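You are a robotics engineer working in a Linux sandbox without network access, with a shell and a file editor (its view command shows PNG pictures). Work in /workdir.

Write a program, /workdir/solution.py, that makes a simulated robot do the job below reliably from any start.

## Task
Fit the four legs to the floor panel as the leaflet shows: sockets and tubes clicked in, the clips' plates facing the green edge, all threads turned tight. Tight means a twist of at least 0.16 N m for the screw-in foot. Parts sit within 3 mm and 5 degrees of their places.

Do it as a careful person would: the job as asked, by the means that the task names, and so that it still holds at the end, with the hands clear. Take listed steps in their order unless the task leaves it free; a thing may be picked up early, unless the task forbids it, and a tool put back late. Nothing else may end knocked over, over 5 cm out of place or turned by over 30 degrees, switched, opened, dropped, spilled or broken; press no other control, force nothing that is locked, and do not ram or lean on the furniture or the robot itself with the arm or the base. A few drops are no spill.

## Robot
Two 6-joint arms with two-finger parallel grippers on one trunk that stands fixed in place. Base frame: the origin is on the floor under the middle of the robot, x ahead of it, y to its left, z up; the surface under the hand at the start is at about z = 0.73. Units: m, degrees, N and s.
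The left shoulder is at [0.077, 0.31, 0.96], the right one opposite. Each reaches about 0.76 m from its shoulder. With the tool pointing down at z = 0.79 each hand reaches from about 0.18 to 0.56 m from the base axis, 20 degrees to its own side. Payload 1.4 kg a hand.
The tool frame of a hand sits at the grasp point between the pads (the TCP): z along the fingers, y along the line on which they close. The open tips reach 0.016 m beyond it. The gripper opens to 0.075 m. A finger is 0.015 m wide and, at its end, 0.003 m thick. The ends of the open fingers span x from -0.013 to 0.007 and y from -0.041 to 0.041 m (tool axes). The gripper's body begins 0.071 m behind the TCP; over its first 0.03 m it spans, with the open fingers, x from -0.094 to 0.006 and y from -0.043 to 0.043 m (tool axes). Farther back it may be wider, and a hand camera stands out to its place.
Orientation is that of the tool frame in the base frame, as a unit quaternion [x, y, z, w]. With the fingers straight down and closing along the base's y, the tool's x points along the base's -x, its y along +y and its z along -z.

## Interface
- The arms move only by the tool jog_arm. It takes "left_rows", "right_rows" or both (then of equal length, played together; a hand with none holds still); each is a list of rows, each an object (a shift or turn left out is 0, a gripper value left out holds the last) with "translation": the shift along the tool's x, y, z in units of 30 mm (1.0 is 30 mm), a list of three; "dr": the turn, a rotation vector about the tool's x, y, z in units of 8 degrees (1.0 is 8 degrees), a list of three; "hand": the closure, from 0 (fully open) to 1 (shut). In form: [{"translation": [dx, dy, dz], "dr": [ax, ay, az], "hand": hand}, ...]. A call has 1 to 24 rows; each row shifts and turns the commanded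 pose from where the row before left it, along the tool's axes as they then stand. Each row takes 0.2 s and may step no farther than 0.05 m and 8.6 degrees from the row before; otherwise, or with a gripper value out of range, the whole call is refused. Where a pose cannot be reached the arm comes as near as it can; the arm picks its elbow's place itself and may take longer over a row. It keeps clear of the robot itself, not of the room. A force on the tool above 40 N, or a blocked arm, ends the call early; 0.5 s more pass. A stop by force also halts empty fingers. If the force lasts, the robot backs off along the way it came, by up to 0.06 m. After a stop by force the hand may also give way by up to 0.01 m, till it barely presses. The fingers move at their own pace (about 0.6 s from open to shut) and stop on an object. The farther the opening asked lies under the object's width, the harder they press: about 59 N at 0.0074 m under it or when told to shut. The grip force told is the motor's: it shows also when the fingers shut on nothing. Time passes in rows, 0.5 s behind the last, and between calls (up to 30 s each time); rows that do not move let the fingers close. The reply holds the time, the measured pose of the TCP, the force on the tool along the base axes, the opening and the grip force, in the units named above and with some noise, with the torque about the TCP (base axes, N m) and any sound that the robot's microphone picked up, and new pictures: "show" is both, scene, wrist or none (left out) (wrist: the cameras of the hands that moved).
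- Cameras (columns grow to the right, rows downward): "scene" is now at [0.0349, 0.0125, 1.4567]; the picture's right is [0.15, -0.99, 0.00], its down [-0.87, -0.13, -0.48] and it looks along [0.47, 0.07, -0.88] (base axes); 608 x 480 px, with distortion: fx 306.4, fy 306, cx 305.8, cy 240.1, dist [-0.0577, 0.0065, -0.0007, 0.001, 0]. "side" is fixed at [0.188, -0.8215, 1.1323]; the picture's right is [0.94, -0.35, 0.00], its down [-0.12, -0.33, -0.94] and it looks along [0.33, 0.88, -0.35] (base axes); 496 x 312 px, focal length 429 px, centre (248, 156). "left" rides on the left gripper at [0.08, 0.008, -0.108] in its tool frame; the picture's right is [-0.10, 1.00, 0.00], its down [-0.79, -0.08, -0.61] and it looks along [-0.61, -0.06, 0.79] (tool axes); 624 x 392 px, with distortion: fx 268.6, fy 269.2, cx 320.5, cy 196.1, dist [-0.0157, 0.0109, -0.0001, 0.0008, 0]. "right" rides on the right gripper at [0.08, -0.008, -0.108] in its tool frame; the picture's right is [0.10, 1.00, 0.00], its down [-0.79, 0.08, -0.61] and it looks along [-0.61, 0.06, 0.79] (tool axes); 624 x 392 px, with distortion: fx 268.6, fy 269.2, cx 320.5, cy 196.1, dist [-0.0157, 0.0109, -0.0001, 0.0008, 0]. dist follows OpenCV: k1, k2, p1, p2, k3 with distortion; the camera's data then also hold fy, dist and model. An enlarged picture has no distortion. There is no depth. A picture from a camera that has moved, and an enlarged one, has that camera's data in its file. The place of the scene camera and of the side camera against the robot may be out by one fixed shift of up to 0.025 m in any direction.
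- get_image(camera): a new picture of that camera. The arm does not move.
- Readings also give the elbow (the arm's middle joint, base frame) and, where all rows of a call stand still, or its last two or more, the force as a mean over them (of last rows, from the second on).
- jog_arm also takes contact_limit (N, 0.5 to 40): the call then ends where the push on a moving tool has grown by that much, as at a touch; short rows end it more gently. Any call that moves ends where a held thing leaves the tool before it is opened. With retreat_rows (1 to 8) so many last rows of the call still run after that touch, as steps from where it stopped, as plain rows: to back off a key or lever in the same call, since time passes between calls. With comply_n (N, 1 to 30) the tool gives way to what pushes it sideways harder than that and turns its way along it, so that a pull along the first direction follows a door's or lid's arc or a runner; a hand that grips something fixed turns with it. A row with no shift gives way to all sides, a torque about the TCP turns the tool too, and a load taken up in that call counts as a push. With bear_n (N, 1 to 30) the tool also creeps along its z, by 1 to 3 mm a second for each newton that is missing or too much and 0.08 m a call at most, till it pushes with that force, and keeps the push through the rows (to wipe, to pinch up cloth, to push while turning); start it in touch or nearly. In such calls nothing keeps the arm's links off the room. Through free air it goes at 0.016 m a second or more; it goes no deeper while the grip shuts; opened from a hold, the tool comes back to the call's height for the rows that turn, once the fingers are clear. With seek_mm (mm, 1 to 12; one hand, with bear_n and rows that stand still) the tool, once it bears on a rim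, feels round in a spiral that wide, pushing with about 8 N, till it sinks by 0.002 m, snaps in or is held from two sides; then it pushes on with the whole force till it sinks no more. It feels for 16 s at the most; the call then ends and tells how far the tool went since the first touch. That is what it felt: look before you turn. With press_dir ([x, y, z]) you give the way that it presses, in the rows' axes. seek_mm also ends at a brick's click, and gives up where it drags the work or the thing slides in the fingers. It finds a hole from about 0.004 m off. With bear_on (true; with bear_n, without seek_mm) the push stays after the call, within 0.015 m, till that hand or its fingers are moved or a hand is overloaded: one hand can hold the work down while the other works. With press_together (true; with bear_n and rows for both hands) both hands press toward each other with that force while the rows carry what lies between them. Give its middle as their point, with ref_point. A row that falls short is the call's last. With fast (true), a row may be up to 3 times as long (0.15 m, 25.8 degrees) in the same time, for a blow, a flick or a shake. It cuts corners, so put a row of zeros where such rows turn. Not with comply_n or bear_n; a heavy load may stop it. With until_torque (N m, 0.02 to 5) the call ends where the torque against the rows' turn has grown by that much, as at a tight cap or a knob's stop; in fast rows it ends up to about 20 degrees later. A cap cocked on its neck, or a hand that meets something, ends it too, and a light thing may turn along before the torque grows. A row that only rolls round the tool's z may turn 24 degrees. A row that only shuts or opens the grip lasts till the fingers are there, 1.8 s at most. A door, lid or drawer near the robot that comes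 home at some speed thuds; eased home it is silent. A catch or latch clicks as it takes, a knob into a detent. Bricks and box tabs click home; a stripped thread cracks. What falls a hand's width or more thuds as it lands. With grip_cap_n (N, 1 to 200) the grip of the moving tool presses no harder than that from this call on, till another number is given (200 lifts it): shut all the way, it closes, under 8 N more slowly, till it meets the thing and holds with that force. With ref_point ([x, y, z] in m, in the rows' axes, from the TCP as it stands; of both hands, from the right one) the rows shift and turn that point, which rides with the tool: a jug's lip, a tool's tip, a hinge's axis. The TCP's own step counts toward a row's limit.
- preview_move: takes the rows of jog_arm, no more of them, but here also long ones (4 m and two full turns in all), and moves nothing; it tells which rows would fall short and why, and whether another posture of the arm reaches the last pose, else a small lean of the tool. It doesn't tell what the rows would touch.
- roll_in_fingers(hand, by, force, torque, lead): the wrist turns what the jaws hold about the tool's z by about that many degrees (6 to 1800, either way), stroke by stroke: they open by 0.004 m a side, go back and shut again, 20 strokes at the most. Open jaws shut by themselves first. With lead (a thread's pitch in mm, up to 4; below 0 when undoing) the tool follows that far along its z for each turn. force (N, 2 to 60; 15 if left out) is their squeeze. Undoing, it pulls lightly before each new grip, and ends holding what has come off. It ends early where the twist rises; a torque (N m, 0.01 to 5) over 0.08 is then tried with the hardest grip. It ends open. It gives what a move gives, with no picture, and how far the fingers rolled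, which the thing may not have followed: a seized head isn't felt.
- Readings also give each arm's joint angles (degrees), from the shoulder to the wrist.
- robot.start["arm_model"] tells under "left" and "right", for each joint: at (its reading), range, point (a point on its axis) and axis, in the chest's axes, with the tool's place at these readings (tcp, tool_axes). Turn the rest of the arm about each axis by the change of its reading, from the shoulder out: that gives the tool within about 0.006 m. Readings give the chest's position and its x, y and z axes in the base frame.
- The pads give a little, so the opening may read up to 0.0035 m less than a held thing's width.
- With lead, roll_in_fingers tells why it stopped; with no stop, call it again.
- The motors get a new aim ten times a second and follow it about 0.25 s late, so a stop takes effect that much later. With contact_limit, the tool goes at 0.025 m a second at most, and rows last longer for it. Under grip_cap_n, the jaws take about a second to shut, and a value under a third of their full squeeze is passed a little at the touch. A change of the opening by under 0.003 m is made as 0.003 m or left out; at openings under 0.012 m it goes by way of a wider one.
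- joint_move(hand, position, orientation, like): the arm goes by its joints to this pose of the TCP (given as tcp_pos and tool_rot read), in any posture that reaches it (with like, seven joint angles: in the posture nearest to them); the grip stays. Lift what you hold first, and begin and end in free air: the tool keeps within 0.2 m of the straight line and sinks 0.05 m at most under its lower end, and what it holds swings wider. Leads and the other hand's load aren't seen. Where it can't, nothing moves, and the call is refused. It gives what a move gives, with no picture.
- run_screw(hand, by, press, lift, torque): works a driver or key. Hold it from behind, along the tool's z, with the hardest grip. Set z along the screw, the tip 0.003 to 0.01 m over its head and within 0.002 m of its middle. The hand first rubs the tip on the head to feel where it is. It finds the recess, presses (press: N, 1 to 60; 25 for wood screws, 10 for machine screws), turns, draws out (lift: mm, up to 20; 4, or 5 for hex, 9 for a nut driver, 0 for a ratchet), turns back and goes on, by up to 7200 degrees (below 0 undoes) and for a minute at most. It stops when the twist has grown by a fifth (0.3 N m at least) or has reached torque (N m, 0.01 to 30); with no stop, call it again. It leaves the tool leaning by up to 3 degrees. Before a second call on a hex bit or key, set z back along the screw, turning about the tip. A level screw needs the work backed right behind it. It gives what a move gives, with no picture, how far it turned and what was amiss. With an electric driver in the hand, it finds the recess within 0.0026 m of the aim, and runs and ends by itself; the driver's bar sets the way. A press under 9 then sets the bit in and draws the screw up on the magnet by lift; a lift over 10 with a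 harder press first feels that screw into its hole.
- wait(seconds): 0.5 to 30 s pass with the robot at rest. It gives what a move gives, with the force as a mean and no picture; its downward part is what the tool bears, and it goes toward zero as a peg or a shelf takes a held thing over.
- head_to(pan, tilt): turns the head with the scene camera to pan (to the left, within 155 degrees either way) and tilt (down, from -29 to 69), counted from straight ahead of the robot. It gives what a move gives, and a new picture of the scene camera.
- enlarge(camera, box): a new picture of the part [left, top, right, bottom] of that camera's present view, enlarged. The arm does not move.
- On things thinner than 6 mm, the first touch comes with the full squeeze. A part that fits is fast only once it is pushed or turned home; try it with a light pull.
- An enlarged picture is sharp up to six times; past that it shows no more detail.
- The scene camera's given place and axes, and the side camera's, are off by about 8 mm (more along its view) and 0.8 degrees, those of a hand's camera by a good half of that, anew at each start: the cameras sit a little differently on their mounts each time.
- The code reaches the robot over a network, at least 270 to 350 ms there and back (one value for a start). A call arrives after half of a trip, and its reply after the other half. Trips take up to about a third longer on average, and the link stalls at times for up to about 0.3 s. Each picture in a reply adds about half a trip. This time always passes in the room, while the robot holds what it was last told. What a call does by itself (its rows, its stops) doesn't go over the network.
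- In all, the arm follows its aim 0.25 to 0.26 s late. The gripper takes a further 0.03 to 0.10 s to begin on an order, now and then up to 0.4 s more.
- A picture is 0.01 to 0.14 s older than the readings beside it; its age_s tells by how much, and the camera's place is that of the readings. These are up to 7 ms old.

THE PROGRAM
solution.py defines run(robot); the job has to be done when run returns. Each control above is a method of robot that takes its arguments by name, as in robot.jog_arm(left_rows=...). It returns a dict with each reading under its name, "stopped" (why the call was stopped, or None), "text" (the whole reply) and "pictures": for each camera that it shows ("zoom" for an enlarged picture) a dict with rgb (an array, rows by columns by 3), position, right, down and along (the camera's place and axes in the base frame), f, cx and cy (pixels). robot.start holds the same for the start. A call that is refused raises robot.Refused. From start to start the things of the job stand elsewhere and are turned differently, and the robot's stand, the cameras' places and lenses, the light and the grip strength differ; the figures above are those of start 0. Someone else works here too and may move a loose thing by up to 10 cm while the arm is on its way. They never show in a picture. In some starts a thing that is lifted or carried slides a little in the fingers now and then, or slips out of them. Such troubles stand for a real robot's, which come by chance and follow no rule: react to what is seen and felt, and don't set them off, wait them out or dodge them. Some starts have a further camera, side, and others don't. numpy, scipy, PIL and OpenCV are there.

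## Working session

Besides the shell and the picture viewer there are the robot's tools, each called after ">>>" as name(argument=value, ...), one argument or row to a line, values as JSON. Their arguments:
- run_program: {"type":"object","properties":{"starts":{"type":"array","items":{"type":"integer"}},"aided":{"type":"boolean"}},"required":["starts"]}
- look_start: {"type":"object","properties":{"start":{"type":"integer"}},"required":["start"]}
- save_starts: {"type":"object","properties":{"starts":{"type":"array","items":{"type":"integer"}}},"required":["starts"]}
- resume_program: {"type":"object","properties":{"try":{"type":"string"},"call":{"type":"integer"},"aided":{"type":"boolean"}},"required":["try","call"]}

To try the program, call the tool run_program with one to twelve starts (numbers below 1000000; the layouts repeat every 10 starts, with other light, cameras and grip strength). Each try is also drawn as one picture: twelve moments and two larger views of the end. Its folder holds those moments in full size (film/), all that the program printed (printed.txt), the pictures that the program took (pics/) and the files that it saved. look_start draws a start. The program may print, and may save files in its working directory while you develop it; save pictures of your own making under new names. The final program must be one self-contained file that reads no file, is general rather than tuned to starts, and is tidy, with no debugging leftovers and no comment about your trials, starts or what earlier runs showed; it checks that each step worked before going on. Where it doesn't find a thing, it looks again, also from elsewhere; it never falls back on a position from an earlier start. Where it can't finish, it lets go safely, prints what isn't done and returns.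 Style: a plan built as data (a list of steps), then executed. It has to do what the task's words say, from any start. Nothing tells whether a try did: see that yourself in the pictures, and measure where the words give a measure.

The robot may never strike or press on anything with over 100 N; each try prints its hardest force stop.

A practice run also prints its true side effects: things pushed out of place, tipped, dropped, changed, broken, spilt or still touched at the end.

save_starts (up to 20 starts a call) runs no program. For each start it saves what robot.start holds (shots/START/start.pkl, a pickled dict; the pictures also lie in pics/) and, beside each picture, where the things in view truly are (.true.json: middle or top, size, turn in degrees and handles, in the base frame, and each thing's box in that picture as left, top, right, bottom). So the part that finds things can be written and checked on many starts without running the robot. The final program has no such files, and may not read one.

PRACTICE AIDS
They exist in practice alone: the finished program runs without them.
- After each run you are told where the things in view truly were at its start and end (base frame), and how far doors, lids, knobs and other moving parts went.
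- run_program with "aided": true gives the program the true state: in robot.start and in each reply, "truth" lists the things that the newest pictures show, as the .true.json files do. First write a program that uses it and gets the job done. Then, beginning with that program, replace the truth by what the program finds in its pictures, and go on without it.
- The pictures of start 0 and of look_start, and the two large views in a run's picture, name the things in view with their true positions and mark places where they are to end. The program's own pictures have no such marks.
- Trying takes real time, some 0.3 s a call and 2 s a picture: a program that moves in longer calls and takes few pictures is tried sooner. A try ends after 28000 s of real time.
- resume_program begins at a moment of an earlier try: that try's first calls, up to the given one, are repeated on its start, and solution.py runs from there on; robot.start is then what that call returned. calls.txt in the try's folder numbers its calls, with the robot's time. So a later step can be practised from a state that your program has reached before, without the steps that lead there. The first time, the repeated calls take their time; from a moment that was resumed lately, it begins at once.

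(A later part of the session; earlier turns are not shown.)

```bash
cd /workdir && ls && wc -l src/*.py exp/*.py
```

```text
__pycache__
cal1.py
cal2.py
cal3.py
cal4.py
data
det.py
dev.py
exp
mk.sh
mont.py
pics
pl.py
runs
shots
solution.py
src
start0
t.py
v
   151 src/a_base.py
   211 src/b_shapes.py
   454 src/c_vision.py
   130 src/d_world.py
   262 src/e_arm.py
   198 src/f_move.py
   235 src/g_plan.py
    18 exp/common.py
    23 exp/dbg.py
    23 exp/e1.py
    14 exp/e10.py
    33 exp/e2.py
    30 exp/e3.py
    17 exp/e4.py
    21 exp/e5.py
    16 exp/e6.py
    57 exp/e7.py
    21 exp/e8.py
    20 exp/e9.py
    71 exp/h7.py
    37 exp/simple.py
  2042 total
```

```bash
cd /workdir && cat src/a_base.py src/b_shapes.py
```

```text
import copy
import itertools
from dataclasses import dataclass

import cv2
import numpy as np
from scipy import ndimage
from scipy.spatial.transform import Rotation

# --------------------------------------------------------------------------------------
# Poses (4 x 4 matrices; metres and radians)
# --------------------------------------------------------------------------------------

DEG = np.pi / 180
MM = 1e-3
EX, EY, EZ = np.eye(3)
norm = np.linalg.norm


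def unit(v):
    v = np.asarray(v, float)
    return v / np.maximum(norm(v, axis=-1, keepdims=True), 1e-12)


def rot(vector):
    return Rotation.from_rotvec(vector).as_matrix()


def rotvec(matrix):
    return Rotation.from_matrix(matrix).as_rotvec()


def pose(R=np.eye(3), p=np.zeros(3)):
    R, p = np.asarray(R, float), np.asarray(p, float)
    T = np.zeros(np.broadcast_shapes(R.shape[:-2], p.shape[:-1]) + (4, 4))
    T[..., :3, :3], T[..., :3, 3], T[..., 3, 3] = R, p, 1
    return T


def shift(x=0.0, y=0.0, z=0.0):
    return pose(p=(x, y, z))


def inverse(T):
    Rt = np.swapaxes(T[..., :3, :3], -1, -2)
    return pose(Rt, -(Rt @ T[..., :3, 3:])[..., 0])


def apply(T, points):
    points = np.asarray(points, float)
    if points.ndim == 1:
        return T[..., :3, :3] @ points + T[..., :3, 3]
    return points @ np.swapaxes(T[..., :3, :3], -1, -2) + T[..., None, :3, 3]


def nudged(T, step):
    """T after a small shift and turn (six numbers) in its own axes."""
    return T @ pose(rot(step[3:]), step[:3])


def between(A, B):
    """The shift and turn, in A's axes, that lead from pose A to pose B."""
    D = inverse(A) @ B
    return np.concatenate([D[..., :3, 3], rotvec(D[..., :3, :3])], -1)


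def angle(u, v):
    return np.arccos(np.clip(np.sum(unit(u) * unit(v), -1), -1, 1))


def swing(u, v):
    """The shortest rotation that turns direction u into direction v."""
    axis = np.cross(u, v)
    if norm(axis) < 1e-9:
        axis = np.cross(u, EX if abs(unit(u)[0]) < 0.9 else EY)
    return rot(unit(axis) * angle(u, v))


def wrap(a):
    return (a + np.pi) % (2 * np.pi) - np.pi


def heading(azimuth):
    return np.stack([np.cos(azimuth), np.sin(azimuth), np.zeros(np.shape(azimuth))], -1)


# --------------------------------------------------------------------------------------
# Arm kinematics
# --------------------------------------------------------------------------------------

SIDES = ("left", "right")
MIRROR = {"left": -1.0, "right": 1.0}
ARM_BASE = {"left": np.array([0.06, 0.3, 0.96]), "right": np.array([0.06, -0.3, 0.96])}
LINKS = np.array([[0.02, 0, 0], [0, 0, 0.264], [-0.06, 0, 0.245],
                  [0, 0, 0.075], [0, 0, 0], [0.044, 0, 0.1653]])
JOINT_AXES = np.array([EZ, EY, EY, EY, EX, EZ])
JOINT_LOW = np.array([-140, -88, 14, -88, -88, -118]) * DEG
JOINT_HIGH = np.array([140, 118, 175, 88, 88, 118]) * DEG


def chain(side, q):
    """Joint points, joint axes and the tool pose for joint angles q (..., 6)."""
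    q = np.asarray(q, float)
    R = np.broadcast_to(np.eye(3), q.shape[:-1] + (3, 3))
    p = np.broadcast_to(ARM_BASE[side], q.shape[:-1] + (3,))
    points, axes = [], []
    for i, axis in enumerate(JOINT_AXES):
        points.append(p)
        axes.append(R @ axis)
        c, s = np.cos(q[..., i, None, None]), np.sin(q[..., i, None, None])
        R = R @ (c * np.eye(3) + s * np.cross(np.eye(3), axis) + (1 - c) * np.outer(axis, axis))
        p = p + R @ LINKS[i]
    return np.stack(points, -2), np.stack(axes, -2), pose(R, p)


def forward(side, q):
    return chain(side, q)[2]


def jacobian(side, q):
    """Base-frame shift of the TCP and turn of the tool for each joint (..., 6, 6)."""
    points, axes, T = chain(side, q)
    return np.swapaxes(np.concatenate([np.cross(axes, T[..., None, :3, 3] - points), axes], -1), -1, -2)


def solve_joints(side, T):
    """Joint angles for tool poses T, and the room left to the nearest joint limit (< 0: out of reach)."""
    R = T[..., :3, :3]
    wrist = T[..., :3, 3] - R @ LINKS[5] - ARM_BASE[side]
    q1 = np.arctan2(wrist[..., 1], wrist[..., 0])
    out, across = heading(q1), heading(q1 + np.pi / 2)
    q5 = -np.arcsin(np.clip(np.sum(R[..., 2] * across, -1), -1, 1))
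    pitch = np.pi - np.arctan2(np.sum(R[..., 2] * out, -1), -R[..., 2, 2])
    q6 = np.arctan2(np.sum(R[..., 0] * across, -1), np.sum(R[..., 1] * across, -1))
    r = np.hypot(wrist[..., 0], wrist[..., 1]) - LINKS[0, 0] - LINKS[3, 2] * np.sin(pitch)
    h = wrist[..., 2] - LINKS[3, 2] * np.cos(pitch)
    upper, fore = norm(LINKS[1]), norm(LINKS[2])
    stretch = (r * r + h * h - upper ** 2 - fore ** 2) / (2 * upper * fore)
    bend = np.arccos(np.clip(stretch, -1, 1))
    q2 = np.arctan2(r, h) - np.arctan2(fore * np.sin(bend), upper + fore * np.cos(bend))
    q3 = bend + np.arctan2(-LINKS[2, 0], LINKS[2, 2])
    q = np.stack([q1, q2, q3, pitch - q2 - q3, q5, q6], -1)
    room = np.minimum(q - JOINT_LOW, JOINT_HIGH - q).min(-1)
    return q, np.where(stretch > 1, np.minimum(room, 1 - stretch), room)


def tool_axes(azimuth, lean):
    """Tool axes with level jaws, the fingers leaning from straight down toward the azimuth."""
    return rot(EZ * azimuth) @ rot(EY * (np.pi - lean))


def circle(radius, z, count=16):
    return heading(np.arange(count) * 2 * np.pi / count) * radius + EZ * z


def corners(xs, ys, zs):
    return np.array(list(itertools.product(xs, ys, zs)), float)


# --------------------------------------------------------------------------------------
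# The kit. Places are in the board's frame: origin on the floor under the board's middle,
# the green edge toward -x. Figures in the tables are millimetres.
# --------------------------------------------------------------------------------------

TABLE_TOP, BOARD_TOP, PANEL_TOP = 0.730, 0.739, 0.757
TABLE = np.array([-215, 480, -590, 590, 730]) * MM                  # x from, to; y from, to; top
BOARD = np.array([-190.5, 190, -460, 460, 739]) * MM
PANEL = np.array([-133, 135, -150, 150, 757]) * MM
RACKS = np.array([[-130, 29.7, 215, 375, 753], [-147.3, -18, -325.2, -195.2, 753],
                  [37, 83.2, -412.4, -195.2, 765], [-45, 37, -412.4, -358.6, 765]]) * MM
LEG_PLACES = np.array([[85, -100], [85, 100], [-65, -100], [-65, 100]]) * MM
PANEL_HOLES = [(x, y, PANEL_TOP, 0.0075) for x, y in LEG_PLACES]    # x, y, top, radius
RACK_HOLES = np.array([(x, y, 753, 8) for x in (-95, -5) for y in (250, 340)]
                      + [(x, y, 753, 17.2) for x in (-120, -45) for y in (-295, -225)]
                      + [(x, y, 765, 10.8) for x, y in ((60, -225), (60, -305), (60, -385), (-20, -385))]) * MM
GREEN_EDGE = corners((-133, -114), (-150, 150), (739, 757)) * MM
OUTLINE, CREASE, STRIPE, WOOD_EDGE = range(4)


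class Polygon:
    """Signed distance to a flat polygon, from a table."""
    CELL, REACH = 0.25 * MM, 0.11

    def __init__(self, points):
        size = int(2 * self.REACH / self.CELL) + 1
        inside = np.zeros((size, size), np.uint8)
        cv2.fillPoly(inside, [np.round((points + self.REACH) / self.CELL * 8).astype(np.int32)], 1, shift=3)
        out, within = (cv2.distanceTransform(m, cv2.DIST_L2, 5) for m in (1 - inside, inside))
        self.table = (out - np.maximum(within - 1, 0)) * np.float32(self.CELL)

    def __call__(self, a, b):
        i, j = (np.clip((v + self.REACH) / self.CELL + 0.5, 0, len(self.table) - 1).astype(np.int32) for v in (a, b))
        return np.maximum(self.table[j, i], np.maximum(abs(a), abs(b)) - self.REACH)


class Shape:
    """A part's solid: convex pieces, a signed distance, and the edges that a camera sees."""
    dark, round = True, True

    def finish(self, pieces, more_points=()):
        self.pieces = pieces
        self.points = np.concatenate([*pieces, *more_points])
        self.middle = (self.points.min(0) + self.points.max(0)) / 2
        self.radius = norm(self.points - self.middle, axis=1).max()

    def edges(self, eye):
        """Points, tangents and kinds of the edges seen from the eye; outlines run with the part on their left."""
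        points, tangents, kinds = self.all_edges(eye)
        toward = unit(eye - points)
        left = unit(np.cross(toward, tangents))
        steps = np.arange(1.5 * MM, 2 * self.radius, 1.5 * MM)
        steps = np.concatenate([steps, [0], -steps])[:, None]
        depths = [self.distance((points + left * d)[:, None] + steps * toward[:, None]) for d in (0.6 * MM, -0.6 * MM)]
        ahead = steps[:, 0] > 2.9 * MM
        seen = np.maximum(*(d[:, ahead].min(1) for d in depths)) > -0.1 * MM
        on_left, on_right = (d.min(1) < 0.1 * MM for d in depths)
        outline = on_left != on_right
        tangents = np.where((on_right & outline)[:, None], -tangents, tangents)
        facing = norm(np.cross(toward, tangents), axis=1) > 0.25
        keep = seen & facing & np.where(outline, kinds != STRIPE, kinds != OUTLINE)
        return points[keep], tangents[keep], np.where(outline, OUTLINE, kinds)[keep]


class Turned(Shape):
    """A part that is round about its z, from its profile of (radius, z, kind of edge)."""

    def __init__(self, profile, stripes=()):
        profile = np.array(profile, float)
        self.profile = profile[:, :2] * MM
        self.section = Polygon(np.concatenate([self.profile, self.profile[::-1] * [-1, 1]]))
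        self.walls = [(a, b) for a, b in zip(self.profile, self.profile[1:]) if b[1] - a[1] > 1.9 * MM]
        rings = [(r * MM, z * MM, k) for r, z, k in list(profile) + [s + (STRIPE,) for s in stripes]]
        rings = [(circle(r, z, int(r / (0.6 * MM))), k) for r, z, k in rings]
        self.ring_points = np.concatenate([p for p, _ in rings])
        self.ring_kinds = np.concatenate([[k] * len(p) for p, k in rings]).astype(int)
        self.finish([np.concatenate([circle(*a), circle(*b)]) for a, b in self.walls],
                    [circle(a[0], z) for a, b in self.walls for z in np.arange(a[1] + 0.012, b[1] - 0.004, 0.012)])

    def distance(self, p):
        return self.section(np.hypot(p[..., 0], p[..., 1]), p[..., 2])

    def all_edges(self, eye):
        points, tangents = [self.ring_points], [unit(np.cross(EZ, self.ring_points))]
        for (r, low), (r_high, high) in self.walls:
            if abs(r - r_high) < 1e-6 and norm(eye[:2]) > 1.5 * r:
                for sign in (-1, 1):
                    side = r * heading(np.arctan2(eye[1], eye[0]) + sign * np.arccos(r / norm(eye[:2])))
                    z = np.arange(low + 1.5 * MM, high - MM, 3 * MM)
                    points.append(side + z[:, None] * EZ)
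                    tangents.append(np.tile(EZ, (len(z), 1)))
        points = np.concatenate(points)
        return points, np.concatenate(tangents), np.pad(self.ring_kinds, (0, len(points) - len(self.ring_kinds)))


class Clip(Shape):
    """An open ring round z, with a neck and a plate toward -x."""
    dark, round = False, False

    def __init__(self, outer=19.9, inner=16.9, gap=38, neck=4, back=-30.0, front=-33.8, half=21, height=18):
        self.height = height * MM
        arc = np.linspace(gap * DEG, np.pi - neck / outer, 15)
        inside = np.linspace(np.pi, gap * DEG, 15)
        side = np.concatenate([heading(inside)[:, :2] * inner, heading(arc)[:, :2] * outer,
                               [[back, neck], [back, half], [front, half], [front, 0]]]) * MM
        plan = np.concatenate([side, side[-2:0:-1] * [1, -1]])
        self.section = Polygon(plan)
        points, tangents = [], []
        for a, b in zip(plan, np.roll(plan, -1, 0)):
            count = max(1, int(norm(b - a) / (3 * MM)))
            for t, z in itertools.product((np.arange(count) + 0.5) / count, (0, self.height)):
                points.append([*(a + t * (b - a)), z])
                tangents.append([*unit(b - a), 0])
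        self.rims, self.rim_tangents = np.array(points), np.array(tangents)
        self.posts = np.array([[x, s * half] for x in (back, front) for s in (-1, 1)]) * MM
        self.outer = outer * MM
        ring = np.linspace(gap * DEG, 2 * np.pi - gap * DEG, 11)
        pieces = [np.array([heading(a) * r + EZ * z for a in pair for r in (inner, outer) for z in (0, height)])
                  for pair in zip(ring, ring[1:])]
        pieces += [corners((back, -inner), (-neck, neck), (0, height)), corners((front, back), (-half, half), (0, height))]
        self.finish([piece * MM for piece in pieces])

    def distance(self, p):
        return np.maximum(self.section(p[..., 0], p[..., 1]), abs(p[..., 2] - self.height / 2) - self.height / 2)

    def all_edges(self, eye):
        sides = self.outer * heading(np.arctan2(eye[1], eye[0]) + np.array([-1, 1]) * 84 * DEG)
        posts = np.concatenate([self.posts, sides[self.section(sides[:, 0], sides[:, 1]) < MM, :2]])
        posts = np.array([[x, y, z] for x, y in posts for z in np.linspace(0.15, 0.85, 5) * self.height])
        near_rim = (self.rims[:, 2] > 0) == (eye[2] > 0)
        kinds = np.concatenate([np.where(near_rim, CREASE, OUTLINE), np.full(len(posts), OUTLINE)])
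        return np.concatenate([self.rims, posts]), np.concatenate([self.rim_tangents, np.tile(EZ, (len(posts), 1))]), kinds


class Woodwork:
    """The upper edges of boards and the rims of their holes; they run with the wood on their left."""
    dark = False

    def __init__(self, blocks, holes, mat=None):
        points, tangents = [], []
        for block, sign in [(b, 1) for b in blocks] + ([] if mat is None else [(mat, -1)]):
            x0, x1, y0, y1, z = block
            ring = np.array([[x0, y0, z], [x1, y0, z], [x1, y1, z], [x0, y1, z]])
            for a, b in zip(ring, np.roll(ring, -1, 0)):
                t = np.arange(4 * MM, norm(b - a) - 3 * MM, 10 * MM)
                points.append(a + t[:, None] * unit(b - a))
                tangents.append(np.tile(sign * unit(b - a), (len(t), 1)))
        for x, y, z, r in holes:
            points.append(circle(r, z, 14) + [x, y, 0])
            tangents.append(-np.cross(EZ, circle(1, 0, 14)))
        self.points, self.tangents = np.concatenate(points), np.concatenate(tangents)

    def edges(self, eye):
        return self.points, self.tangents, np.full(len(self.points), WOOD_EDGE)


SOCKET_PROFILE = [(6, -11, OUTLINE), (7.3, -9.7, OUTLINE), (7.3, 0, OUTLINE), (26, 0, OUTLINE), (27.9, 1.1, OUTLINE),
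                  (28, 3.4, CREASE), (21.5, 4, CREASE), (20.5, 7, OUTLINE), (20.5, 26, CREASE), (17.7, 26, CREASE)]
SHAPES = {
    "socket": Turned(SOCKET_PROFILE + [(16.5, 4, OUTLINE)]),
    "tube": Turned([(14, 0, OUTLINE), (16, 2, OUTLINE), (16, 93, OUTLINE), (14.5, 95, OUTLINE), (11, 95, CREASE),
                    (11, 65, OUTLINE)], stripes=[(16, 60), (16, 70), (16, 80)]),
    "foot": Turned([(8, -22, OUTLINE), (9.7, -20, OUTLINE), (9.7, 0, OUTLINE), (22, 0, OUTLINE), (23.5, 1.5, OUTLINE),
                    (23.5, 14.5, OUTLINE), (22, 16, CREASE), (19.2, 16, OUTLINE), (19.2, 17, CREASE)]),
    "clip": Clip(),
}
LEG = Turned(SOCKET_PROFILE[3:] + [(16, 26, OUTLINE), (16, 97, OUTLINE), (14.5, 99, OUTLINE), (11, 99, CREASE),
                                   (11, 69, OUTLINE)], stripes=[(16, 64), (16, 74), (16, 84)])
FIXTURE_EDGES = Woodwork(RACKS, RACK_HOLES, BOARD)
PANEL_EDGES = Woodwork([PANEL], PANEL_HOLES)


def ground(points, panel=np.eye(4), slack=0.0, holes=False):
    """Height of the woodwork under points. With slack, its raised pieces count as that much smaller."""
    height = np.full(points.shape[:-1], TABLE_TOP)
    for p, blocks, bores in ((points, (BOARD, *RACKS), RACK_HOLES), (apply(inverse(panel), points), [PANEL], PANEL_HOLES)):
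        x, y = p[..., 0], p[..., 1]
        for x0, x1, y0, y1, top in blocks:
            height[(x > x0 + slack) & (x < x1 - slack) & (y > y0 + slack) & (y < y1 - slack)] = top
        for hole_x, hole_y, _, radius in bores if holes else ():
            height[np.hypot(x - hole_x, y - hole_y) < radius + slack] = BOARD_TOP
    return height


class Fingers:
    """The outline of the two fingers in the tool's frame, as the hand's camera sees it."""
    dark = True
    middle = np.zeros(3)
    EDGE = np.array([[-38.4, 0, -31.2], [-20.7, 0, -3.1], [-5.7, 0, 15.2], [4.9, 0, 15.3], [5.8, 1.5, 15.2],
                     [6.7, 2.2, 13.2], [7.3, 6.4, -13.5], [8.5, 12.7, -31.8]]) * MM

    def __init__(self, width):
        points, tangents = [], []
        for a, b in zip(self.EDGE, self.EDGE[1:]):
            count = max(2, int(norm(b - a) / (2 * MM)))
            points.append(a + EY * width / 2 + (np.arange(count)[:, None] + 0.5) / count * (b - a))
            tangents.append(np.tile(unit(a - b), (count, 1)))
        points, tangents = np.concatenate(points), np.concatenate(tangents)
        self.points = np.concatenate([points, points * [1, -1, 1]])
        self.tangents = np.concatenate([tangents, tangents * [-1, 1, -1]])

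    def edges(self, eye):
        return self.points, self.tangents, np.full(len(self.points), OUTLINE)
```

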